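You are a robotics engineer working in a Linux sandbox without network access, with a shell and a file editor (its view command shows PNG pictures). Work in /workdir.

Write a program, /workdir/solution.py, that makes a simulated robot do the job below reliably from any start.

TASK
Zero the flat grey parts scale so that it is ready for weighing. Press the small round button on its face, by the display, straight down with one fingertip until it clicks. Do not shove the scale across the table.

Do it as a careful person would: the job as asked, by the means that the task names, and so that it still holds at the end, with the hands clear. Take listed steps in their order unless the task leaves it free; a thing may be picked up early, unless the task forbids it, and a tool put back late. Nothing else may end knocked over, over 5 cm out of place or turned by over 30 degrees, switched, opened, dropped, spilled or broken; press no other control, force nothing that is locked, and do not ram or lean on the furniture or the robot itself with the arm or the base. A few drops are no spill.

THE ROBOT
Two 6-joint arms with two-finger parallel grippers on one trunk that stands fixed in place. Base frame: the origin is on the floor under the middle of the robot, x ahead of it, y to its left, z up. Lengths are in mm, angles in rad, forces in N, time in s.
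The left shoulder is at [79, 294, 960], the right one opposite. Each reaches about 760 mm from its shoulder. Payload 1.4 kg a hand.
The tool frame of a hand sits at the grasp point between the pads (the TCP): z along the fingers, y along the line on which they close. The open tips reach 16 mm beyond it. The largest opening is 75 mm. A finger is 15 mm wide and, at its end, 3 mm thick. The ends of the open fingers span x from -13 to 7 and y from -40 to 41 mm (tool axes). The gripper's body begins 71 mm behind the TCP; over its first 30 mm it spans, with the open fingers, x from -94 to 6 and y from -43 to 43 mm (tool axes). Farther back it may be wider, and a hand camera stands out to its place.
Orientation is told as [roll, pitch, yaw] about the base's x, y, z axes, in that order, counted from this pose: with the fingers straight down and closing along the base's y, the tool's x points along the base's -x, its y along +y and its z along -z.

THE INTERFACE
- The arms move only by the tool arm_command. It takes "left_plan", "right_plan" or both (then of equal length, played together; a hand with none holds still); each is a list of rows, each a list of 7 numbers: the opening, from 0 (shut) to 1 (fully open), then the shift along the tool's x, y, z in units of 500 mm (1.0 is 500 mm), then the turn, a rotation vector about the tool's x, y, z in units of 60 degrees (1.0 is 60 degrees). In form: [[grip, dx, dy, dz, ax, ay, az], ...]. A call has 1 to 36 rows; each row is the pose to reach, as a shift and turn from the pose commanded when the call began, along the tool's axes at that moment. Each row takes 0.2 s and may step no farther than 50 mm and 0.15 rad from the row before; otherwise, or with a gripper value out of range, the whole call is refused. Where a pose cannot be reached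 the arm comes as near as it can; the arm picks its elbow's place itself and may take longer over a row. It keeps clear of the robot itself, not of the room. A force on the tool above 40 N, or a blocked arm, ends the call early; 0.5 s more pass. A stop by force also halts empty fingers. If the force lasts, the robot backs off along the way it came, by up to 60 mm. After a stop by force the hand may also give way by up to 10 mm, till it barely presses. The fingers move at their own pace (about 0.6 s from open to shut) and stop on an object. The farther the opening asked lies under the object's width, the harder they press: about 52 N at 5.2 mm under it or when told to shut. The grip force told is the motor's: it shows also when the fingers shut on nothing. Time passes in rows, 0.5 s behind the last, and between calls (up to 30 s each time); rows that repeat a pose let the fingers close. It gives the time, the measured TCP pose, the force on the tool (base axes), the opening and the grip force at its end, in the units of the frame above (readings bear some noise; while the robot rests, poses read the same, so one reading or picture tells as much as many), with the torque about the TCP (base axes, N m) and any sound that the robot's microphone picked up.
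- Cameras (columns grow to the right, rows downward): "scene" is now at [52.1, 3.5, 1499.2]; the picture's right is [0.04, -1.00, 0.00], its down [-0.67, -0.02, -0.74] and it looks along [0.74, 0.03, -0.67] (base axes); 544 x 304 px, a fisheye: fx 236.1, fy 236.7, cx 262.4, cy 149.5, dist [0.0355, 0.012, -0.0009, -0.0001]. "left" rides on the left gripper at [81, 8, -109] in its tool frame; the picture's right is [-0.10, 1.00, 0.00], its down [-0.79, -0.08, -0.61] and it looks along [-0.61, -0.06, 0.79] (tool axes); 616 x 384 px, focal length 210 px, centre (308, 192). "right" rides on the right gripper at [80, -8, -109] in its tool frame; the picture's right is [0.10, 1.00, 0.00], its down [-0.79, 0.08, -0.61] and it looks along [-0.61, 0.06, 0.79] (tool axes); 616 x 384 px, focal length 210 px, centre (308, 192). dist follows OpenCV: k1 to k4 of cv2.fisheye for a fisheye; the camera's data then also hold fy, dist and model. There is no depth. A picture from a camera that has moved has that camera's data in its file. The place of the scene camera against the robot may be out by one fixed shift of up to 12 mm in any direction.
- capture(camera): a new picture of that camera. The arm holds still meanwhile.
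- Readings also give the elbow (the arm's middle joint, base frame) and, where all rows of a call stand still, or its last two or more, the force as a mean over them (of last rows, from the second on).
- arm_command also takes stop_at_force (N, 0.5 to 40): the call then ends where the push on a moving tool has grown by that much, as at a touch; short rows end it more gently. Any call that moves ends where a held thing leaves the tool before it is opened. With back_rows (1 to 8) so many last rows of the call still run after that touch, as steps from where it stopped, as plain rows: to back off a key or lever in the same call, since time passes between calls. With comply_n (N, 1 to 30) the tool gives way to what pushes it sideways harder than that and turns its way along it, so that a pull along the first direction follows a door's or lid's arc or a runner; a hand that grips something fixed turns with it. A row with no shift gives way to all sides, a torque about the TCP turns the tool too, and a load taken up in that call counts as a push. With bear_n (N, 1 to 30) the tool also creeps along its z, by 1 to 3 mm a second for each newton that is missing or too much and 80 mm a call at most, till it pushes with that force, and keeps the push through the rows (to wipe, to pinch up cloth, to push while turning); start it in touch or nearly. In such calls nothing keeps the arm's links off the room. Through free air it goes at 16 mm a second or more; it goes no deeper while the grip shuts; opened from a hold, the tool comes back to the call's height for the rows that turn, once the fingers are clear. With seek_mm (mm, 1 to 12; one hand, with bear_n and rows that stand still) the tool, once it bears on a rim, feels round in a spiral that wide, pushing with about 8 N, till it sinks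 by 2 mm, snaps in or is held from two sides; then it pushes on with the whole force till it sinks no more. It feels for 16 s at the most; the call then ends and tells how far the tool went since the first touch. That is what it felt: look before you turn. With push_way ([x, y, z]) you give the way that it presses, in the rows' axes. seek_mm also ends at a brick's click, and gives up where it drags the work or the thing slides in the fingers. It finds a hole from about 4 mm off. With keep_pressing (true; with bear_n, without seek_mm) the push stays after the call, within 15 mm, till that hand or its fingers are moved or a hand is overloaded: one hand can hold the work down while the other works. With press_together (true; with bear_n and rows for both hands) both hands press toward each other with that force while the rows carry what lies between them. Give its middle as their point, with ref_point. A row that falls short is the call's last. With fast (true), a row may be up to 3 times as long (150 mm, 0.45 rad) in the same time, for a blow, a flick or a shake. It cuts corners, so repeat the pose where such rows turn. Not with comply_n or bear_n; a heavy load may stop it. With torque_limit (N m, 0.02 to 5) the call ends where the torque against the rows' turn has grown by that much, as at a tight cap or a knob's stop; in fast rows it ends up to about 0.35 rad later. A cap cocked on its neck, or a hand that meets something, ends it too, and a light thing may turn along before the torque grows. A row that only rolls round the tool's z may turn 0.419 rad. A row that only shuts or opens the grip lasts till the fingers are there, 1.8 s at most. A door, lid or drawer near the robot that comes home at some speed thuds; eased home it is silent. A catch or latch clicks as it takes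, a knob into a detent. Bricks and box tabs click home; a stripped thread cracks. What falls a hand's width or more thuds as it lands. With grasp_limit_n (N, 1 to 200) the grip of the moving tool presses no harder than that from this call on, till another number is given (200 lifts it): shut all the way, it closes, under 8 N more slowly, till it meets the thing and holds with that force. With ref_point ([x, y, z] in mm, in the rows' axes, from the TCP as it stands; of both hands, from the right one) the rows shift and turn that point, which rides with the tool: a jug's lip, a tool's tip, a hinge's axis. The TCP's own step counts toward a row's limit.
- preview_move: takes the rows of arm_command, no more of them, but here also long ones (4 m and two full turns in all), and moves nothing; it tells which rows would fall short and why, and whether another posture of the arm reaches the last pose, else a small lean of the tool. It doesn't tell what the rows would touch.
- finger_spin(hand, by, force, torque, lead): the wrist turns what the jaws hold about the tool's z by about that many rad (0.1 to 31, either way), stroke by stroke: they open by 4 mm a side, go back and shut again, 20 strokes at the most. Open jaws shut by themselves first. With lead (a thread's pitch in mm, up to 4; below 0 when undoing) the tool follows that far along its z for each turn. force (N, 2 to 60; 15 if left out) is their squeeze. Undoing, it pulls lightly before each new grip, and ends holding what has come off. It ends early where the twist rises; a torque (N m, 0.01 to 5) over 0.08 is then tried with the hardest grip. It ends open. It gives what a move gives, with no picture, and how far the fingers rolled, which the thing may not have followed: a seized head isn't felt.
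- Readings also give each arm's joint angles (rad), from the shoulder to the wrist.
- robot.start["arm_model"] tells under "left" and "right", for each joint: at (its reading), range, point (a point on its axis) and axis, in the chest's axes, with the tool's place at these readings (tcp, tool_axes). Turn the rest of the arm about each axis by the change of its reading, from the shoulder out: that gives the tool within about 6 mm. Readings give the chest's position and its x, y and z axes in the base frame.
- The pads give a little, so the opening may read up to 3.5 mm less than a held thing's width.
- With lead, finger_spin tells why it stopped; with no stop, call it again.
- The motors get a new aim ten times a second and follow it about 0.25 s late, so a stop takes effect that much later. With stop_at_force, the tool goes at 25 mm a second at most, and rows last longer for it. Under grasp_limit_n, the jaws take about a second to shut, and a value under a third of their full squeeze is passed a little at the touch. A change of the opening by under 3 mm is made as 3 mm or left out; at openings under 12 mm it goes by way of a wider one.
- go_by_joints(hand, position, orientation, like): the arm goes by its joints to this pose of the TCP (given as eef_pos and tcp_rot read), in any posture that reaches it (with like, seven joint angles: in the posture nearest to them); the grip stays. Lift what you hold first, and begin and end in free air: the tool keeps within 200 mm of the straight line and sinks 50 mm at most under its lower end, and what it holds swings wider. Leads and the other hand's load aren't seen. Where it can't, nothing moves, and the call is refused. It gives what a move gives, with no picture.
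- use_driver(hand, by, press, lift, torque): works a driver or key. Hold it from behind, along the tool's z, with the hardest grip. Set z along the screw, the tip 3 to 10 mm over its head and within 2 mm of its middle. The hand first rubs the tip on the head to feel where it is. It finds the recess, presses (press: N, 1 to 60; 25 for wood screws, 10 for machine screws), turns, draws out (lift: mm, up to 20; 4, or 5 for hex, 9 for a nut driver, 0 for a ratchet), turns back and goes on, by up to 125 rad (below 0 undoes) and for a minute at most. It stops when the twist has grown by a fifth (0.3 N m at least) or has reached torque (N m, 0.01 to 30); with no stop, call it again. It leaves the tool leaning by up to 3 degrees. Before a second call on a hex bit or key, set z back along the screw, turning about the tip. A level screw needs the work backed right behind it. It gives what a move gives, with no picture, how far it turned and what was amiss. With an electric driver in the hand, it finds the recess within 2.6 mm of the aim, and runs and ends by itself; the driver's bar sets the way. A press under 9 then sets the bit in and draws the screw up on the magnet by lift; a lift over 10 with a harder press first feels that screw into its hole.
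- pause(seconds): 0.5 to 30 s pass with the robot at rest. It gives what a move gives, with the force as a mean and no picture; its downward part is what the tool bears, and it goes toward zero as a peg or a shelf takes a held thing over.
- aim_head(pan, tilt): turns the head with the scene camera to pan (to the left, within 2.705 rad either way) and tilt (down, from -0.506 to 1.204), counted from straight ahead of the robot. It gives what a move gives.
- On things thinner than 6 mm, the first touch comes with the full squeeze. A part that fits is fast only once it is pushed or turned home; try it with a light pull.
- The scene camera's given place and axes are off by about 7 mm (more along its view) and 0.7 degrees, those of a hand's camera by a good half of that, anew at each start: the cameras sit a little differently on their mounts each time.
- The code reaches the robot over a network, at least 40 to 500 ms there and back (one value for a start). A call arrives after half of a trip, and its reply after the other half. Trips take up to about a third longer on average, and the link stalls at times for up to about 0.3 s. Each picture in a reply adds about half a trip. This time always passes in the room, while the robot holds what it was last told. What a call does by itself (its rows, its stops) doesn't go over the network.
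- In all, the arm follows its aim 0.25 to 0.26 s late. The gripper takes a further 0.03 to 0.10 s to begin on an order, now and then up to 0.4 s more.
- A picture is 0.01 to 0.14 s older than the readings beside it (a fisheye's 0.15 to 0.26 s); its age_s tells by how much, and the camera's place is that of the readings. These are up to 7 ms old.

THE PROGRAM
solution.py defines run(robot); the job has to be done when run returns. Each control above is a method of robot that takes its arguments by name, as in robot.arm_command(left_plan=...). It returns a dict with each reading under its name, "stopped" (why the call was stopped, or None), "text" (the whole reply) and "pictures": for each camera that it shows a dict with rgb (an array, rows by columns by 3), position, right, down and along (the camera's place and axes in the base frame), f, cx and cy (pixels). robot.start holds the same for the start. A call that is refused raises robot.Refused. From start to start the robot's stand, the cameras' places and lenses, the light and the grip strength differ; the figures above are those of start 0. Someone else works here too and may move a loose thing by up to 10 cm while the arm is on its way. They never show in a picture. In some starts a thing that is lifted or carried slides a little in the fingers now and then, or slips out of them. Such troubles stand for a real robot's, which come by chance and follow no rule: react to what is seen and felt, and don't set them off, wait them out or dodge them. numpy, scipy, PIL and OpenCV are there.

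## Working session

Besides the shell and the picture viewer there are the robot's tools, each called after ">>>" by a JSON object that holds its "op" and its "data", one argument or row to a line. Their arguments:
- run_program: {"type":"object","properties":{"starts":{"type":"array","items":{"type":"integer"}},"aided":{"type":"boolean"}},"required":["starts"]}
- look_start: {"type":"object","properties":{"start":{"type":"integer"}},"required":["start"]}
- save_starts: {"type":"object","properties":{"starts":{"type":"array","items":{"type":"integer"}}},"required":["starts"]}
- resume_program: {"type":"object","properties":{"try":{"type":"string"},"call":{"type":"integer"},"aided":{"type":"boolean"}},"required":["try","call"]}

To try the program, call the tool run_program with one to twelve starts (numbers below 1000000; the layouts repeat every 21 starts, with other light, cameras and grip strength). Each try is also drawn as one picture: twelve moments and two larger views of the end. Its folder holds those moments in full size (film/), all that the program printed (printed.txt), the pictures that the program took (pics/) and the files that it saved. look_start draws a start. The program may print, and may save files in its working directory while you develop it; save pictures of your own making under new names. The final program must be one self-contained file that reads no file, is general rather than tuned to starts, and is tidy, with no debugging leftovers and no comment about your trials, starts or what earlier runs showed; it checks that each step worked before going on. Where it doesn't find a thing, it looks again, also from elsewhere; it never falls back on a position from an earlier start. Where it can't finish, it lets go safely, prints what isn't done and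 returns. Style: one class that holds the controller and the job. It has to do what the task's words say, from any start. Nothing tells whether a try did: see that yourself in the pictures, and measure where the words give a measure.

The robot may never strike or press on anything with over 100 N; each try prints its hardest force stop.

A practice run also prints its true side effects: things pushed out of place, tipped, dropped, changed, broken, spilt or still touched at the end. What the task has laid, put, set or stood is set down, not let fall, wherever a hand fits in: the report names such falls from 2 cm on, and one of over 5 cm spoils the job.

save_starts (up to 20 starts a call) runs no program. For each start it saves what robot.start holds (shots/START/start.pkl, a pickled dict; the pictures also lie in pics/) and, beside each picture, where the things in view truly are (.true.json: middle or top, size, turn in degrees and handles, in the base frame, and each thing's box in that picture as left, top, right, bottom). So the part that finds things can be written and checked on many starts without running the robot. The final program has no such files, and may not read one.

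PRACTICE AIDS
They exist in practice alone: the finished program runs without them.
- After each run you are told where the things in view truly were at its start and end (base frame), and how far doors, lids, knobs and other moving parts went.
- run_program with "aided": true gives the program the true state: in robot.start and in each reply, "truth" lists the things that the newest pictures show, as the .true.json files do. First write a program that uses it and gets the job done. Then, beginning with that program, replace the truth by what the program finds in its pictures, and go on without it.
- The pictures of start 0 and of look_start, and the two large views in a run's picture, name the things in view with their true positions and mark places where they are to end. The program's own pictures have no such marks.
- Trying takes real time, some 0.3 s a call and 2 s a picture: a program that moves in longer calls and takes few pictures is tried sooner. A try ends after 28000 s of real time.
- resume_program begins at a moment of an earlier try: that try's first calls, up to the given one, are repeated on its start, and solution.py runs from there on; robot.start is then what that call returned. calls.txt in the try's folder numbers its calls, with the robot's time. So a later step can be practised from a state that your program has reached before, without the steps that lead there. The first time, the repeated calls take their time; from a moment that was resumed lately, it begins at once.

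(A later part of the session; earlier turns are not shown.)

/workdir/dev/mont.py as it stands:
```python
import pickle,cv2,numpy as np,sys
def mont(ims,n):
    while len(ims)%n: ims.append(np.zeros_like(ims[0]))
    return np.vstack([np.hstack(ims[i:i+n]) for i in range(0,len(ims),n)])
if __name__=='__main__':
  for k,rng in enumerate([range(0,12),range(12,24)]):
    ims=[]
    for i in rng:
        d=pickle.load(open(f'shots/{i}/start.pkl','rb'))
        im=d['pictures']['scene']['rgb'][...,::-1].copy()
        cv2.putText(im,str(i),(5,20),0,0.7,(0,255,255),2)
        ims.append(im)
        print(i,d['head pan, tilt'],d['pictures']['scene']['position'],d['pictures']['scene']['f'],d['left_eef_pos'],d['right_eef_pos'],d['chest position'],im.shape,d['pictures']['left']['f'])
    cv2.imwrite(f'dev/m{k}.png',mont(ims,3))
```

>>> {"op": "run_program", "data": {
  "starts": [0,1,2,3,5,7,8,9,16,17,19,22],
  "aided": true
}}

```text
start 0: the program ran to its end; ended at 15 s after 10 calls; force stops 0; side effects: none; picture: runs/004_start0/film.png
truly, at the start (base frame, mm): parts scale middle [790.0, 75.0, 771.0], turned -87.0 degrees
truly, at the end (base frame, mm): parts scale tare button middle [707.0, 16.0, 781.0], slid to -0.0 (shut 0.0, open 2.0); parts scale middle [790.0, 75.0, 771.0], turned -87.0 degrees; hose coupling middle [982.0, 231.0, 780.0], turned -93.0 degrees; parts brush middle [964.0, -228.0, 779.0], turned -82.0 degrees; marker pen middle [1045.0, -244.0, 771.0], turned -75.0 degrees
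truly, parts that move: parts scale tare button slides from 0 (shut) to 2 (open) mm: -0 at the start, -0 to -0 on the way, -0 at the end
[{'name': 'parts scale tare button', 'centre': [707.0, 16.0, 781.0], 'handles': [[707.0, 16.0, 783.0]], 'moves': 'slides', 'axis': [0.0, 0.0, -1.0], 'now': -0.0, 'shut_open': [0.0, 2.0]}, {'name': 'parts scale', 'centre': [790.0, 75.0, 771.0], 'size': [170.0, 220.0, 18.0], 'yaw': -87.0, 'tilt': 0, 'foot_top_z': [762.0, 780.0]}]

start 1: the program ran to its end; ended at 11 s after 10 calls; force stops 0; side effects: none; picture: runs/004_start1/film.png
truly, at the start (base frame, mm): parts scale middle [760.0, -45.0, 778.0], turned -94.0 degrees
truly, at the end (base frame, mm): parts scale tare button middle [670.0, -93.0, 788.0], slid to -0.0 (shut 0.0, open 2.0); parts scale middle [760.0, -45.0, 778.0], turned -94.0 degrees; worn hose washer middle [959.0, 89.0, 789.0], turned -100.0 degrees; parts brush middle [896.0, -366.0, 786.0], turned -89.0 degrees; hose coupling middle [969.0, 87.0, 786.0], turned -100.0 degrees; marker pen middle [974.0, -392.0, 778.0], turned -82.0 degrees
truly, parts that move: parts scale tare button slides from 0 (shut) to 2 (open) mm: -0 at the start, -0 to -0 on the way, -0 at the end
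[{'name': 'parts scale tare button', 'centre': [670.0, -93.0, 788.0], 'handles': [[670.0, -93.0, 790.0]], 'moves': 'slides', 'axis': [0.0, 0.0, -1.0], 'now': -0.0, 'shut_open': [0.0, 2.0]}, {'name': 'parts scale', 'centre': [760.0, -45.0, 778.0], 'size': [170.0, 220.0, 18.0], 'yaw': -94.0, 'tilt': 0, 'foot_top_z': [769.0, 787.0]}]

start 2: the program ran to its end; ended at 11 s after 10 calls; force stops 0; side effects: none; picture: runs/004_start2/film.png
truly, at the start (base frame, mm): parts scale tare button middle [688.0, -22.0, 782.0], slid to -0.0 (shut 0.0, open 2.0); parts scale middle [775.0, 31.0, 772.0], turned -92.0 degrees
truly, at the end (base frame, mm): parts scale tare button middle [688.0, -22.0, 782.0], slid to -0.0 (shut 0.0, open 2.0); parts scale middle [775.0, 31.0, 772.0], turned -92.0 degrees; parts brush middle [926.0, -284.0, 780.0], turned -87.0 degrees; worn hose washer middle [968.0, 173.0, 783.0], turned -97.0 degrees; hose coupling middle [978.0, 172.0, 780.0], turned -97.0 degrees; marker pen middle [1005.0, -306.0, 772.0], turned -80.0 degrees
truly, parts that move: parts scale tare button slides from 0 (shut) to 2 (open) mm: -0 at the start, -0 to -0 on the way, -0 at the end
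[{'name': 'parts scale tare button', 'centre': [688.0, -22.0, 782.0], 'handles': [[688.0, -22.0, 783.0]], 'moves': 'slides', 'axis': [0.0, 0.0, -1.0], 'now': -0.0, 'shut_open': [0.0, 2.0]}, {'name': 'parts scale', 'centre': [775.0, 31.0, 772.0], 'size': [170.0, 220.0, 18.0], 'yaw': -92.0, 'tilt': 0, 'foot_top_z': [763.0, 781.0]}]

start 3: the program ran to its end; ended at 11 s after 10 calls; force stops 0; side effects: none; picture: runs/004_start3/film.png
truly, at the start (base frame, mm): parts scale middle [800.0, 55.0, 776.0], turned -90.0 degrees
truly, at the end (base frame, mm): parts scale tare button middle [714.0, -1.0, 786.0], slid to -0.0 (shut 0.0, open 2.0); parts scale middle [800.0, 55.0, 776.0], turned -90.0 degrees; parts brush middle [961.0, -255.0, 784.0], turned -85.0 degrees; worn hose washer middle [988.0, 204.0, 788.0], turned -95.0 degrees; hose coupling middle [998.0, 203.0, 785.0], turned -95.0 degrees; marker pen middle [1041.0, -274.0, 776.0], turned -78.0 degrees
truly, parts that move: parts scale tare button slides from 0 (shut) to 2 (open) mm: -0 at the start, -0 to -0 on the way, -0 at the end
[{'name': 'parts scale tare button', 'centre': [714.0, -1.0, 786.0], 'handles': [[714.0, -1.0, 788.0]], 'moves': 'slides', 'axis': [0.0, 0.0, -1.0], 'now': -0.0, 'shut_open': [0.0, 2.0]}, {'name': 'parts scale', 'centre': [800.0, 55.0, 776.0], 'size': [170.0, 220.0, 18.0], 'yaw': -90.0, 'tilt': 0, 'foot_top_z': [767.0, 785.0]}]

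start 5: the program ran to its end; ended at 13 s after 10 calls; force stops 0; side effects: none; picture: runs/004_start5/film.png
truly, at the start (base frame, mm): parts scale middle [769.0, 88.0, 760.0], turned -88.0 degrees
truly, at the end (base frame, mm): parts scale tare button middle [685.0, 30.0, 770.0], slid to -0.0 (shut 0.0, open 2.0); parts scale middle [769.0, 88.0, 760.0], turned -88.0 degrees; parts brush middle [940.0, -216.0, 768.0], turned -83.0 degrees; marker pen middle [1021.0, -233.0, 760.0], turned -76.0 degrees
truly, parts that move: parts scale tare button slides from 0 (shut) to 2 (open) mm: -0 at the start, -0 to -0 on the way, -0 at the end
[{'name': 'parts scale tare button', 'centre': [685.0, 30.0, 770.0], 'handles': [[685.0, 30.0, 772.0]], 'moves': 'slides', 'axis': [0.0, 0.0, -1.0], 'now': -0.0, 'shut_open': [0.0, 2.0]}, {'name': 'parts scale', 'centre': [769.0, 88.0, 760.0], 'size': [170.0, 220.0, 18.0], 'yaw': -88.0, 'tilt': 0, 'foot_top_z': [751.0, 769.0]}]

start 7: the program ran to its end; ended at 12 s after 10 calls; force stops 0; side effects: none; picture: runs/004_start7/film.png
truly, at the start (base frame, mm): parts scale tare button middle [675.0, -96.0, 773.0], slid to -0.0 (shut 0.0, open 2.0); parts scale middle [765.0, -47.0, 763.0], turned -94.0 degrees
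truly, at the end (base frame, mm): parts scale tare button middle [675.0, -96.0, 773.0], slid to -0.0 (shut 0.0, open 2.0); parts scale middle [765.0, -47.0, 763.0], turned -94.0 degrees; parts brush middle [901.0, -368.0, 771.0], turned -89.0 degrees; hose coupling middle [974.0, 84.0, 771.0], turned -100.0 degrees; marker pen middle [979.0, -394.0, 763.0], turned -82.0 degrees
truly, parts that move: parts scale tare button slides from 0 (shut) to 2 (open) mm: -0 at the start, -0 to -0 on the way, -0 at the end
[{'name': 'parts scale tare button', 'centre': [675.0, -96.0, 773.0], 'handles': [[675.0, -96.0, 774.0]], 'moves': 'slides', 'axis': [0.0, 0.0, -1.0], 'now': -0.0, 'shut_open': [0.0, 2.0]}, {'name': 'parts scale', 'centre': [765.0, -47.0, 763.0], 'size': [170.0, 220.0, 18.0], 'yaw': -94.0, 'tilt': 0, 'foot_top_z': [754.0, 772.0]}]

start 8: the program ran to its end; ended at 14 s after 10 calls; force stops 0; side effects: none; picture: runs/004_start8/film.png
truly, at the start (base frame, mm): parts scale middle [749.0, -27.0, 765.0], turned -94.0 degrees
truly, at the end (base frame, mm): parts scale tare button middle [660.0, -76.0, 775.0], slid to -0.0 (shut 0.0, open 2.0); parts scale middle [749.0, -27.0, 765.0], turned -94.0 degrees; worn hose washer middle [948.0, 108.0, 776.0], turned -100.0 degrees; parts brush middle [887.0, -347.0, 773.0], turned -89.0 degrees; hose coupling middle [958.0, 106.0, 773.0], turned -100.0 degrees; marker pen middle [966.0, -373.0, 765.0], turned -82.0 degrees
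truly, parts that move: parts scale tare button slides from 0 (shut) to 2 (open) mm: -0 at the start, -0 to -0 on the way, -0 at the end
[{'name': 'parts scale tare button', 'centre': [660.0, -76.0, 775.0], 'handles': [[660.0, -76.0, 776.0]], 'moves': 'slides', 'axis': [0.0, 0.0, -1.0], 'now': -0.0, 'shut_open': [0.0, 2.0]}, {'name': 'parts scale', 'centre': [749.0, -27.0, 765.0], 'size': [170.0, 220.0, 18.0], 'yaw': -94.0, 'tilt': 0, 'foot_top_z': [756.0, 774.0]}]

start 9: the program ran to its end; ended at 11 s after 10 calls; force stops 0; side effects: none; picture: runs/004_start9/film.png
truly, at the start (base frame, mm): parts scale middle [783.0, 114.0, 770.0], turned -85.0 degrees
truly, at the end (base frame, mm): parts scale tare button middle [703.0, 51.0, 780.0], slid to -0.0 (shut 0.0, open 2.0); parts scale middle [783.0, 114.0, 770.0], turned -85.0 degrees; parts brush middle [971.0, -180.0, 778.0], turned -80.0 degrees; marker pen middle [1052.0, -193.0, 770.0], turned -73.0 degrees
truly, parts that move: parts scale tare button slides from 0 (shut) to 2 (open) mm: -0 at the start, -0 to -0 on the way, -0 at the end
[{'name': 'parts scale tare button', 'centre': [703.0, 51.0, 780.0], 'handles': [[703.0, 51.0, 782.0]], 'moves': 'slides', 'axis': [0.0, 0.0, -1.0], 'now': -0.0, 'shut_open': [0.0, 2.0]}, {'name': 'parts scale', 'centre': [783.0, 114.0, 770.0], 'size': [170.0, 220.0, 18.0], 'yaw': -85.0, 'tilt': 0, 'foot_top_z': [761.0, 779.0]}]

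start 16: the program ran to its end; ended at 13 s after 10 calls; force stops 0; side effects: none; picture: runs/004_start16/film.png
truly, at the start (base frame, mm): parts scale tare button middle [649.0, 48.0, 778.0], slid to -0.0 (shut 0.0, open 2.0); parts scale middle [729.0, 111.0, 768.0], turned -84.0 degrees
truly, at the end (base frame, mm): parts scale tare button middle [649.0, 48.0, 778.0], slid to -0.0 (shut 0.0, open 2.0); parts scale middle [729.0, 111.0, 768.0], turned -84.0 degrees; parts brush middle [919.0, -181.0, 776.0], turned -79.0 degrees; marker pen middle [1001.0, -193.0, 768.0], turned -72.0 degrees
truly, parts that move: parts scale tare button slides from 0 (shut) to 2 (open) mm: -0 at the start, -0 to -0 on the way, -0 at the end
[{'name': 'parts scale tare button', 'centre': [649.0, 48.0, 778.0], 'handles': [[649.0, 48.0, 779.0]], 'moves': 'slides', 'axis': [0.0, 0.0, -1.0], 'now': -0.0, 'shut_open': [0.0, 2.0]}, {'name': 'parts scale', 'centre': [729.0, 111.0, 768.0], 'size': [170.0, 220.0, 18.0], 'yaw': -84.0, 'tilt': 0, 'foot_top_z': [759.0, 777.0]}]

start 17: the program ran to its end; ended at 16 s after 10 calls; force stops 0; side effects: none; picture: runs/004_start17/film.png
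truly, at the start (base frame, mm): parts scale middle [746.0, 116.0, 765.0], turned -87.0 degrees
truly, at the end (base frame, mm): parts scale tare button middle [663.0, 56.0, 775.0], slid to -0.0 (shut 0.0, open 2.0); parts scale middle [746.0, 116.0, 765.0], turned -87.0 degrees; parts brush middle [923.0, -185.0, 773.0], turned -82.0 degrees; marker pen middle [1004.0, -200.0, 765.0], turned -75.0 degrees
truly, parts that move: parts scale tare button slides from 0 (shut) to 2 (open) mm: -0 at the start, -0 to -0 on the way, -0 at the end
[{'name': 'parts scale tare button', 'centre': [663.0, 56.0, 775.0], 'handles': [[663.0, 56.0, 777.0]], 'moves': 'slides', 'axis': [0.0, 0.0, -1.0], 'now': -0.0, 'shut_open': [0.0, 2.0]}, {'name': 'parts scale', 'centre': [746.0, 116.0, 765.0], 'size': [170.0, 220.0, 18.0], 'yaw': -87.0, 'tilt': 0, 'foot_top_z': [756.0, 774.0]}]

start 19: the program ran to its end; ended at 11 s after 10 calls; force stops 0; side effects: none; picture: runs/004_start19/film.png
truly, at the start (base frame, mm): parts scale tare button middle [664.0, -20.0, 786.0], slid to -0.0 (shut 0.0, open 2.0); parts scale middle [751.0, 32.0, 775.0], turned -92.0 degrees
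truly, at the end (base frame, mm): parts scale tare button middle [664.0, -20.0, 786.0], slid to -0.0 (shut 0.0, open 2.0); parts scale middle [751.0, 32.0, 775.0], turned -92.0 degrees; parts brush middle [902.0, -282.0, 783.0], turned -87.0 degrees; worn hose washer middle [944.0, 175.0, 787.0], turned -97.0 degrees; hose coupling middle [954.0, 174.0, 784.0], turned -97.0 degrees; marker pen middle [981.0, -305.0, 776.0], turned -80.0 degrees
truly, parts that move: parts scale tare button slides from 0 (shut) to 2 (open) mm: -0 at the start, -0 to -0 on the way, -0 at the end
[{'name': 'parts scale tare button', 'centre': [664.0, -20.0, 786.0], 'handles': [[664.0, -20.0, 787.0]], 'moves': 'slides', 'axis': [0.0, 0.0, -1.0], 'now': -0.0, 'shut_open': [0.0, 2.0]}, {'name': 'parts scale', 'centre': [751.0, 32.0, 775.0], 'size': [170.0, 220.0, 18.0], 'yaw': -92.0, 'tilt': 0, 'foot_top_z': [766.0, 784.0]}]

start 22: the program ran to its end; ended at 15 s after 10 calls; force stops 0; side effects: none; picture: runs/004_start22/film.png
truly, at the start (base frame, mm): parts scale tare button middle [670.0, -93.0, 771.0], slid to -0.0 (shut 0.0, open 2.0); parts scale middle [760.0, -45.0, 761.0], turned -94.0 degrees
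truly, at the end (base frame, mm): parts scale tare button middle [670.0, -93.0, 771.0], slid to -0.0 (shut 0.0, open 2.0); parts scale middle [760.0, -45.0, 761.0], turned -94.0 degrees; worn hose washer middle [959.0, 89.0, 773.0], turned -100.0 degrees; parts brush middle [896.0, -366.0, 769.0], turned -89.0 degrees; hose coupling middle [969.0, 87.0, 770.0], turned -100.0 degrees; marker pen middle [974.0, -392.0, 761.0], turned -82.0 degrees
truly, parts that move: parts scale tare button slides from 0 (shut) to 2 (open) mm: -0 at the start, -0 to -0 on the way, -0 at the end
[{'name': 'parts scale tare button', 'centre': [670.0, -93.0, 771.0], 'handles': [[670.0, -93.0, 773.0]], 'moves': 'slides', 'axis': [0.0, 0.0, -1.0], 'now': -0.0, 'shut_open': [0.0, 2.0]}, {'name': 'parts scale', 'centre': [760.0, -45.0, 761.0], 'size': [170.0, 220.0, 18.0], 'yaw': -94.0, 'tilt': 0, 'foot_top_z': [752.0, 770.0]}]
```

```bash
cd /workdir; cat > dev/data.py <<'E'
import pickle,glob,cv2,numpy as np,sys,re
sys.path.insert(0,'/workdir/dev');sys.path.insert(0,'/workdir')
from mont import mont
def load(pat):
    out={}
    for f in sorted(glob.glob(f'/workdir/runs/{pat}/log.pkl'),key=lambda f:int(re.search(r'start(\d+)',f)[1])):
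        log=pickle.load(open(f,'rb'));pics=[];last=log[0][1]
        for n,r in log[1:]:
            if 'clock' in r:last=r
            for c,p in r['pictures'].items():pics.append((c,p,last))
        tr=[t for t in log[0][1].get('truth',[]) if t['name']=='parts scale']
        out[int(re.search(r'start(\d+)',f)[1])]=dict(pics=pics,start=log[0][1],truth=tr[0] if tr else None)
    return out
E
python -c "
import sys;sys.path.insert(0,'dev')
from data import *
D=load('004_*')
ims=[]
for k,d in D.items():
    for c,p,l in (d['pics'][1],d['pics'][3]):
        im=p['rgb'][:300,140:460,::-1].copy();cv2.putText(im,f'{k}{c[0]}',(5,20),0,.6,(0,255,255),2);ims.append(im)
cv2.imwrite('dev/v.png',mont(ims,6))
cv2.imwrite('dev/v2.png',mont([cv2.resize(d['pics'][0][1]['rgb'][100:190,190:330,::-1],None,fx=2.5,fy=2.5,interpolation=cv2.INTER_CUBIC) for d in D.values()],4))
"
```

```text
(no output)
```

View /workdir/dev/v.png

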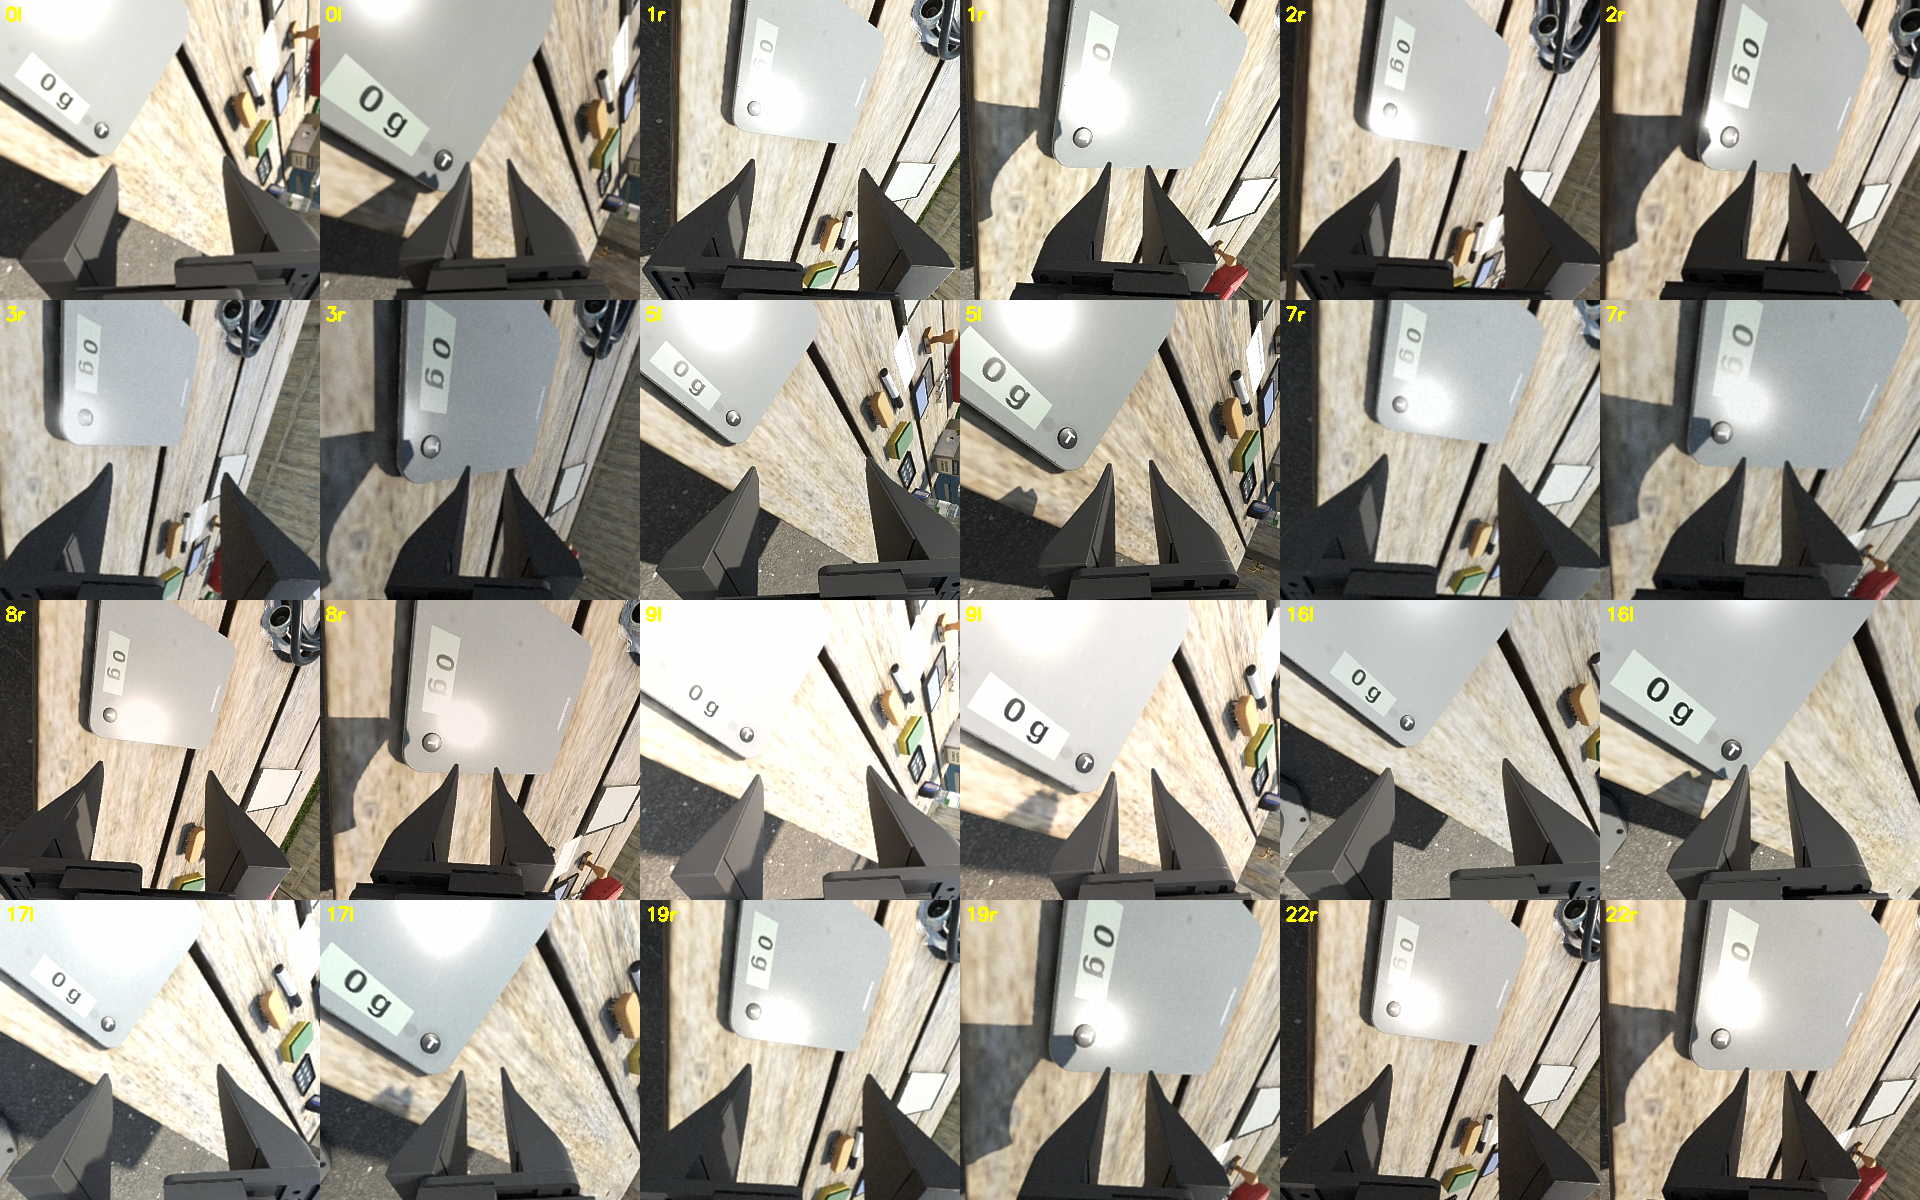

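View /workdir/dev/v2.png

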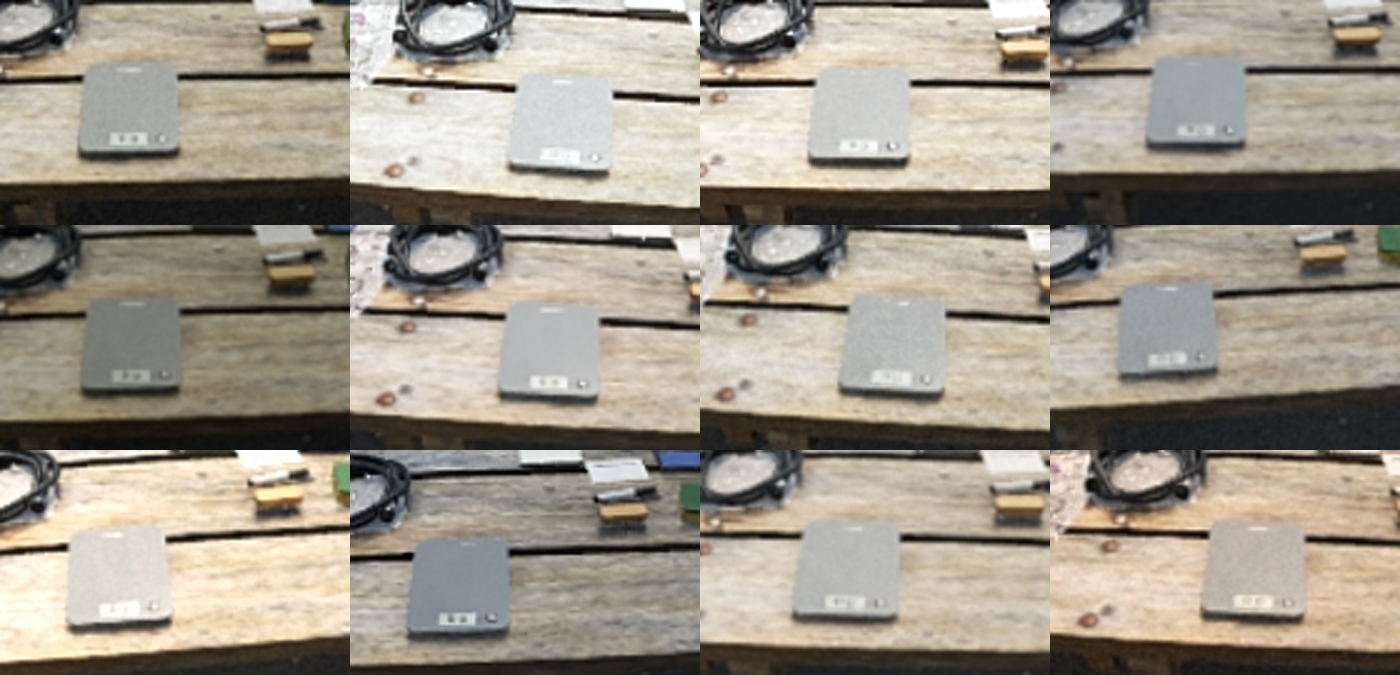

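```bash
cd /workdir; cat > dev/vis.py <<'E'
import itertools
import cv2
import numpy as np
from scipy.optimize import least_squares
from scipy.spatial.transform import Rotation

FACE_HALF = np.array([85.0, 110.0])
CORNER_RADIUS = 17.0
DISPLAY_AT = np.array([0.0, -86.0])
DISPLAY_HALF = np.array([32.0, 12.0])
BUTTON_AT = np.array([54.7, -86.0])
BUTTON_RADIUS = 8.7
BUTTON_HEIGHT = 2.6

def turn(v):
    return Rotation.from_rotvec(v).as_matrix()

def pinhole(picture):
    rgb = picture["rgb"]
    f, cx, cy = picture["f"], picture["cx"], picture["cy"]
    K = np.array([[f, 0, cx], [0, picture.get("fy", f), cy], [0, 0, 1.0]])
    if picture.get("model") == "fisheye":
        flat = np.array([[1.25 * f, 0, 400], [0, 1.25 * f, 220], [0, 0, 1.0]])
        maps = cv2.fisheye.initUndistortRectifyMap(K, np.array(picture["dist"], float), np.eye(3), flat, (800, 440), cv2.CV_32FC1)
        rgb, K = cv2.remap(rgb, *maps, cv2.INTER_CUBIC, borderMode=cv2.BORDER_REPLICATE), flat
    r, g, b = cv2.split(np.log(cv2.GaussianBlur(rgb.astype(np.float32), (0, 0), 0.6) + 20))
    tone = cv2.merge([(r + g + b) / 3, 1.5 * (r - b), 1.5 * (2 * g - r - b)])
    axes = np.array([picture["right"], picture["down"], picture["along"]], float)
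    return dict(tone=tone, K=K, axes=axes, position=np.array(picture["position"], float))

# state: button xyz (face level), yaw, camera error rotvec
def projection(view, state):
    M = view["K"] @ view["axes"] @ turn(state[4:]).T
    R = turn([0, 0, state[3]])
    return M @ np.c_[R, state[:3] - R @ np.r_[BUTTON_AT, BUTTON_HEIGHT] - view["position"]]

def project(view, state, pts):
    P = projection(view, state)
    q = pts @ P[:, :3].T + P[:, 3]
    return q[..., :2] / np.maximum(q[..., 2:], 1.0)

def face_edges():
    out = []
    for part, mid, half, inset, pitch in (("outline", np.zeros(2), FACE_HALF, CORNER_RADIUS + 4, 9), ("display", DISPLAY_AT, DISPLAY_HALF, 4, 5)):
        for n in np.array([[1, 0], [0, 1], [-1, 0], [0, -1.0]]):
            t = np.array([-n[1], n[0]])
            L = abs(t @ half) - inset
            for s in np.linspace(-L, L, int(2 * L / pitch) + 1):
                out.append((part, [*(mid + n * half + s * t), 0], [*n, 0]))
    for a in np.radians(np.arange(15, 360, 30)):
        n = np.array([np.cos(a), np.sin(a)])
        out.append(("outline", [*(np.sign(n) * (FACE_HALF - CORNER_RADIUS) + CORNER_RADIUS * n), 0], [*n, 0]))
    for a in np.radians(np.arange(0, 360, 20)):
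        n = np.array([np.cos(a), np.sin(a)])
        out.append(("button", [*(BUTTON_AT + BUTTON_RADIUS * n), BUTTON_HEIGHT], [*n, 0]))
    return [np.array(c) for c in zip(*out)]
PART, POINT, NORMAL = face_edges()

def sat(x, level=0.08):
    return x / np.sqrt(x * x + level * level)

def slide(view, state, reach, cell=4.0):
    half = np.ceil((FACE_HALF + reach) / cell).astype(int) + 5
    grid = np.array([[cell, 0, -half[0] * cell], [0, cell, -half[1] * cell], [0, 0, 0], [0, 0, 1]])
    H = projection(view, state) @ grid
    size = tuple(int(v) for v in 2 * half + 1)
    flat = cv2.warpPerspective(view["soft"], H, size, flags=cv2.INTER_LINEAR | cv2.WARP_INVERSE_MAP, borderMode=cv2.BORDER_REPLICATE)
    n = int(reach / cell)
    def mean(image, at, span):
        box = cv2.blur(image, tuple(2 * int(v / cell) + 1 for v in span))
        u, v = half + np.round(np.array(at) / cell).astype(int)
        return box[v - n:v + n + 1, u - n:u + n + 1]
    def steps(dx, dy):
        d = cv2.Sobel(flat, -1, dx, dy, scale=0.25)
        return sat(np.sqrt(cv2.transform(d * d, np.ones((1, 3)))), 0.12)
    ex, ey = steps(1, 0), steps(0, 1)
    w, l = FACE_HALF
    outline = (mean(ex, (w, 0), (0, l - 15)) + mean(ex, (-w, 0), (0, l - 15)) + mean(ey, (0, l), (w - 15, 0)) + mean(ey, (0, -l), (w - 15, 0))) / 4
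    rough = mean(np.maximum(ex, ey), (0, 10), (w - 10, l - 35))
    light = flat[..., 0].copy()
    green = light + flat[..., 2]
    face = (mean(green, DISPLAY_AT + [0, 22], (30, 4)) + mean(green, DISPLAY_AT - [52, 0], (12, 8))) / 2
    display = sat(mean(green, DISPLAY_AT, DISPLAY_HALF - 3) - face)
    button = sat(mean(light, BUTTON_AT, (16, 16)) - mean(light, BUTTON_AT, (5, 5)))
    score = outline - rough + 0.15 * display + 0.15 * button
    _, best, _, at = cv2.minMaxLoc(score)
    moved = state.copy()
    moved[:3] += turn([0, 0, state[3]]) @ np.r_[(np.array(at) - n) * cell, 0]
    return best, moved

def measure(view, state, reach):
    """edge search, reach in px"""
    pts = POINT.copy()
    eye = turn([0, 0, -state[3]]) @ (view["position"] - state[:3])
    pts[(PART == "button") & (NORMAL @ eye > 0), 2] = 0
    at = project(view, state, pts)
    along = project(view, state, pts + np.cross([0, 0, 1], NORMAL)) - at
    across = np.c_[along[:, 1], -along[:, 0]] / np.linalg.norm(along, axis=1, keepdims=True)
    out = np.sum(across * (project(view, state, pts + NORMAL) - at), 1)
    across *= np.sign(out)[:, None]
    s = np.arange(-reach - 5, reach + 5.01, 0.5)
    width = np.where(PART == "outline", 4, np.where(PART == "display", 2.5, 1.2))
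    t = np.linspace(-1, 1, 5)
    g = at[:, None, None] + t[None, :, None, None] * (along * width[:, None])[:, None, None] + s[None, None, :, None] * across[:, None, None]
    g = g.reshape(-1, len(s), 2).astype(np.float32)
    prof = cv2.remap(view["tone"], g, None, cv2.INTER_LINEAR, borderMode=cv2.BORDER_REPLICATE).reshape(len(at), 5, len(s), 3).mean(1)
    prof[..., 0] = np.exp(prof[..., 0] - prof[..., 0].max(1, keepdims=True))
    d = np.roll(prof, -2, 1) - np.roll(prof, 2, 1)
    mag = np.linalg.norm(d, axis=2)
    e = np.where((PART == "outline")[:, None], mag, np.where((PART == "display")[:, None], -(d[..., 0] + d[..., 2]) * 0.7, d[..., 0]))
    # the face's side of an edge is smooth
    inner = np.maximum(np.roll(mag, 6, 1), np.roll(mag, 8, 1))
    outer = np.maximum(np.roll(mag, -6, 1), np.roll(mag, -8, 1))
    busy = np.where((PART == "outline")[:, None], inner, outer)
    peak = (e >= np.roll(e, 1, 1)) & (e > np.roll(e, -1, 1)) & (np.abs(s) <= reach) & (e > 0.015)
    merit = np.where(peak, e / (e + 1.5 * busy + 0.04) * (1 - 0.3 * (s / reach) ** 2), 0)
    k = merit.argmax(1).clip(1, len(s) - 2)
    i = np.arange(len(at))
    a, b, c = e[i, k - 1], e[i, k], e[i, k + 1]
    off = s[k] + 0.25 * np.clip((c - a) / np.maximum(2 * b - a - c, 1e-6), -1, 1)
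    h, w = view["tone"].shape[:2]
    seen = (at[:, 0] > 3) & (at[:, 0] < w - 4) & (at[:, 1] > 3) & (at[:, 1] < h - 4)
    return dict(points=pts, pixel=at + off[:, None] * across, across=across, merit=merit[i, k] * seen, seen=seen, off=off, scale=np.abs(out))

def refine(view, state, prior, sigma, reaches):
    for reach in reaches:
        m = measure(view, state, reach)
        tol = max(0.6, reach / 4)
        miss = lambda x: np.sum((project(view, x, m["points"]) - m["pixel"]) * m["across"], 1)
        for _ in range(4):
            r = miss(state)
            J = np.array([(miss(state + d) - r) * 100 for d in np.diag(sigma) / 100]).T
            w = m["merit"] / (1 + (r / tol) ** 2) ** 2 / tol ** 2
            state = state - sigma * np.linalg.solve(J.T @ (w[:, None] * J) + np.eye(7), J.T @ (w * r) + (state - prior) / sigma)
    m = measure(view, state, 4)
    hit = m["merit"] * np.exp(-0.5 * (m["off"] / 0.9) ** 2)
    q = {p: hit[PART == p].sum() / max(m["seen"][PART == p].sum(), 0.5 * (PART == p).sum()) for p in ("outline", "display", "button")}
    return state, q, m

def locate(view, prior, sigma, reach, heights, yaws, tilts, reaches, keep=10, blur=1.0):
    view["soft"] = cv2.GaussianBlur(view["tone"], (0, 0), blur)
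    found = []
    for dz, yaw, tx, ty in itertools.product(heights, yaws, tilts, tilts):
        st = prior + [0, 0, 0, yaw, tx, ty, 0]
        ray = turn([tx, ty, 0]) @ (prior[:3] - view["position"])
        st[:3] = view["position"] + ray * (prior[2] + dz - view["position"][2]) / ray[2]
        found.append(slide(view, st, reach))
    found.sort(key=lambda f: -f[0])
    fits = [(*refine(view, st, prior, sigma, reaches), sc) for sc, st in found[:keep]]
    return max(fits, key=lambda f: 2 * f[1]["outline"] + f[1]["display"] + f[1]["button"]), fits
E
cat > dev/t1.py <<'E'
import sys,time;sys.path.insert(0,'dev')
from data import *
from vis import *
np.set_printoptions(suppress=True,linewidth=200,precision=2)
D=load('004_*');ims=[];res={}
for k,d in D.items():
    tr=d['truth'];yaw=np.radians(tr['yaw']);b=np.array(tr['centre'])+turn([0,0,yaw])@[54.7,-86,11.6]
    v=pinhole(d['pics'][0][1]);t=time.time()
    prior=np.array([700,0,780,-np.pi/2,0,0,0])
    (st,q,m,sc),fits=locate(v,prior,np.array([500,500,60,1,.004,.004,.004]),400,[-80,-40,0,40,80],np.radians(np.arange(-40,41,4)),[0],[3,2,2],keep=5,blur=.4)
    print(k,'scene',st[:3]-b,np.degrees(st[3]-yaw).round(1),np.array(list(q.values())),round(sc,2),round(time.time()-t,1))
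    for j in (1,2,3):
        c,p,l=d['pics'][j];v=pinhole(p);t=time.time()
        if j==1:
            (st,q,m,sc),fits=locate(v,st,np.array([60,60,20,.03,.07,.07,.07]),130,[-24,-8,8,24],np.radians([-8,-4,0,4,8]),np.radians([-4.5,-1.5,1.5,4.5]),[10,7,5,3,2,2])
            agree=sum(np.linalg.norm(f[0][:3]-st[:3])<4 for f in fits)
        else:
            (st,q,m,sc),fits=locate(v,st,np.array([15,15,8,.01,.02,.02,.02]),40,[-6,0,6],[0],np.radians([-1,0,1]),[7,5,3,2,2],keep=5)
            agree=sum(np.linalg.norm(f[0][:3]-st[:3])<4 for f in fits)
        print('    ',c,st[:3]-b,np.degrees(st[3]-yaw).round(1),np.degrees(st[4:]),np.array(list(q.values())),round(sc,2),agree,round(time.time()-t,1))
        res[k,j]=(st,m)
        if j!=2:
            im=cv2.resize(p['rgb'][:220,140:460,::-1],None,fx=1.25,fy=1.25,interpolation=cv2.INTER_CUBIC)
            for x in project(v,st,m['points']): cv2.circle(im,tuple(((x-[140,0]+.5)*1.25*4-2).astype(int).tolist()),3,(0,0,255),-1,shift=2)
            cv2.putText(im,f'{k}{c[0]}',(5,20),0,.6,(0,255,255),2);ims.append(im)
cv2.imwrite('dev/v.png',mont(ims,4));pickle.dump(res,open('dev/res.pkl','wb'))
E
python dev/t1.py
```

```text
0 scene [-1.32 19.38  4.02] -0.9 [0.56 0.25 0.08] 0.73 0.2
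     left [ -8.43 -18.13  12.32] -0.7 [-3.38  4.64 -0.66] [0.59 0.28 0.66] 0.61 1 0.3
     left [ -8.43 -21.59  15.31] -0.7 [-4.26  4.66 -0.76] [0.63 0.54 0.68] 0.69 5 0.1
     left [ -7.28 -19.33  16.23] -0.8 [-3.9   4.38 -0.56] [0.52 0.46 0.8 ] 0.69 1 0.1
1 scene [-1.89 -6.7  -9.45] -1.1 [0.53 0.22 0.08] 0.67 0.2
     right [12.47 -9.68 -9.8 ] -1.0 [-2.87 -2.61 -0.45] [0.62 0.31 0.62] 0.87 10 0.3
     right [ 11.97  -8.95 -10.44] -1.0 [-2.67 -2.75 -0.47] [0.67 0.39 0.69] 0.94 5 0.1
     right [12.31 -4.76 -6.99] -1.0 [-2.21 -2.99 -0.58] [0.62 0.29 0.68] 0.92 5 0.1
2 scene [-1.44  1.9   6.72] 1.6 [0.57 0.23 0.11] 0.71 0.2
     right [ 7.91  7.43 -0.72] 1.2 [-2.06  1.26  2.36] [0.63 0.51 0.59] 0.82 10 0.3
     right [ 7.74  7.26 -0.49] 1.2 [-2.1   1.28  2.3 ] [0.63 0.54 0.64] 0.95 5 0.1
     right [8.72 9.21 2.75] 1.2 [-1.91  0.96  2.33] [0.55 0.51 0.81] 0.92 5 0.1
3 scene [ 7.44  5.39 -0.77] -0.1 [0.57 0.25 0.11] 0.78 0.2
     right [-3.88 -6.18  4.82] 0.2 [-2.05  1.14 -1.73] [0.57 0.45 0.62] 0.76 10 0.3
     right [-4.11 -6.71  4.14] 0.2 [-2.16  1.28 -1.75] [0.62 0.51 0.71] 0.91 5 0.1
     right [-3.89 -4.56  6.61] 0.2 [-2.03  1.09 -1.81] [0.57 0.48 0.72] 0.86 5 0.1
5 scene [11.31  0.55 -1.42] 0.2 [0.56 0.33 0.07] 0.77 0.2
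     left [18.75 -6.2  -8.26] 0.1 [-3.89 -2.9   0.57] [0.73 0.52 0.7 ] 0.67 7 0.3
     left [18.82 -6.77 -7.9 ] 0.1 [-4.09 -2.92  0.54] [0.74 0.58 0.68] 0.65 5 0.1
     left [17.1  -0.78 -6.46] 0.1 [-2.78 -2.94  0.59] [0.74 0.49 0.73] 0.65 5 0.1
7 scene [ 3.38 14.08 -4.33] 0.3 [0.6  0.3  0.08] 0.85 0.2
     right [-4.49 -0.95  3.19] 0.3 [-3.38  1.04  0.5 ] [0.59 0.43 0.72] 0.81 10 0.3
     right [-4.69 -0.15  2.54] 0.3 [-3.19  1.1   0.51] [0.61 0.41 0.73] 0.88 5 0.1
     right [-3.06  0.61  6.38] 0.2 [-3.24  0.57  0.6 ] [0.58 0.33 0.59] 0.83 5 0.1
8 scene [-3.01  6.61 23.63] -0.4 [0.55 0.22 0.08] 0.75 0.2
     right [  2.39   3.31 -28.48] -0.1 [ 2.86 -1.48 -1.48] [0.68 0.51 0.71] 0.81 10 0.3
     right [  1.73   2.59 -30.14] -0.1 [ 2.7  -1.23 -1.5 ] [0.69 0.52 0.68] 0.97 5 0.1
     right [  2.44   1.41 -24.7 ] -0.1 [ 2.88 -1.39 -1.43] [0.64 0.44 0.67] 0.91 5 0.1
9 scene [13.87  0.15  9.29] 0.4 [0.57 0.31 0.09] 0.82 0.2
     left [-33.37 -27.2   13.62] 1.5 [-4.86  5.9  -5.27] [0.37 0.02 0.82] 0.55 1 0.3
     left [-27.54 -29.11  14.17] 1.3 [-5.23  4.93 -4.6 ] [0.42 0.17 0.74] 0.64 4 0.1
     left [-20.88 -25.59  10.03] 1.4 [-4.74  4.61 -5.12] [0.43 0.05 0.82] 0.55 5 0.1
16 scene [11.33 -1.17 14.47] -0.4 [0.54 0.24 0.11] 0.76 0.2
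     left [ -3.67 -13.25   7.24] -0.4 [-2.12  2.16  0.41] [0.71 0.51 0.76] 0.64 10 0.3
     left [ -3.8  -13.39   7.22] -0.4 [-2.12  2.26  0.41] [0.73 0.56 0.76] 0.69 5 0.1
     left [-2.93 -8.24  7.67] -0.4 [-1.72  2.02  0.42] [0.64 0.53 0.8 ] 0.69 5 0.1
17 scene [  1.64  10.49 -12.94] -0.6 [0.56 0.37 0.12] 0.84 0.2
     left [-2.69 -9.55 -3.32] -0.2 [-2.99 -1.97 -2.17] [0.62 0.08 0.72] 0.59 1 0.3
     left [ -0.14 -11.16  -9.98] -0.3 [-2.72 -2.43 -1.99] [0.69 0.43 0.65] 0.68 2 0.1
     left [  2.6   -2.88 -10.76] -0.3 [-2.04 -2.71 -1.94] [0.67 0.55 0.67] 0.66 5 0.1
19 scene [-3.72 24.78 16.17] 0.3 [0.57 0.25 0.15] 0.77 0.2
     right [-15.81   4.75   2.27] 0.7 [ 0.08  4.59 -2.19] [0.64 0.48 0.74] 0.87 10 0.3
     right [-16.69   4.7    1.67] 0.7 [ 0.1   4.71 -2.22] [0.64 0.52 0.76] 0.92 5 0.1
     right [-14.84   5.26   4.52] 0.7 [-0.18  4.32 -2.2 ] [0.57 0.46 0.68] 0.85 5 0.1
22 scene [ 2.49  6.5  16.12] -0.2 [0.56 0.27 0.13] 0.76 0.2
     right [ 8.59 -8.97 -4.9 ] -0.3 [-2.65 -2.8   0.66] [0.64 0.44 0.7 ] 0.88 10 0.3
     right [ 8.4  -9.39 -4.95] -0.3 [-2.8  -2.8   0.62] [0.66 0.49 0.73] 0.91 5 0.1
     right [10.46 -6.58 -2.34] -0.3 [-2.4  -3.02  0.6 ] [0.62 0.33 0.66] 0.92 5 0.1
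```

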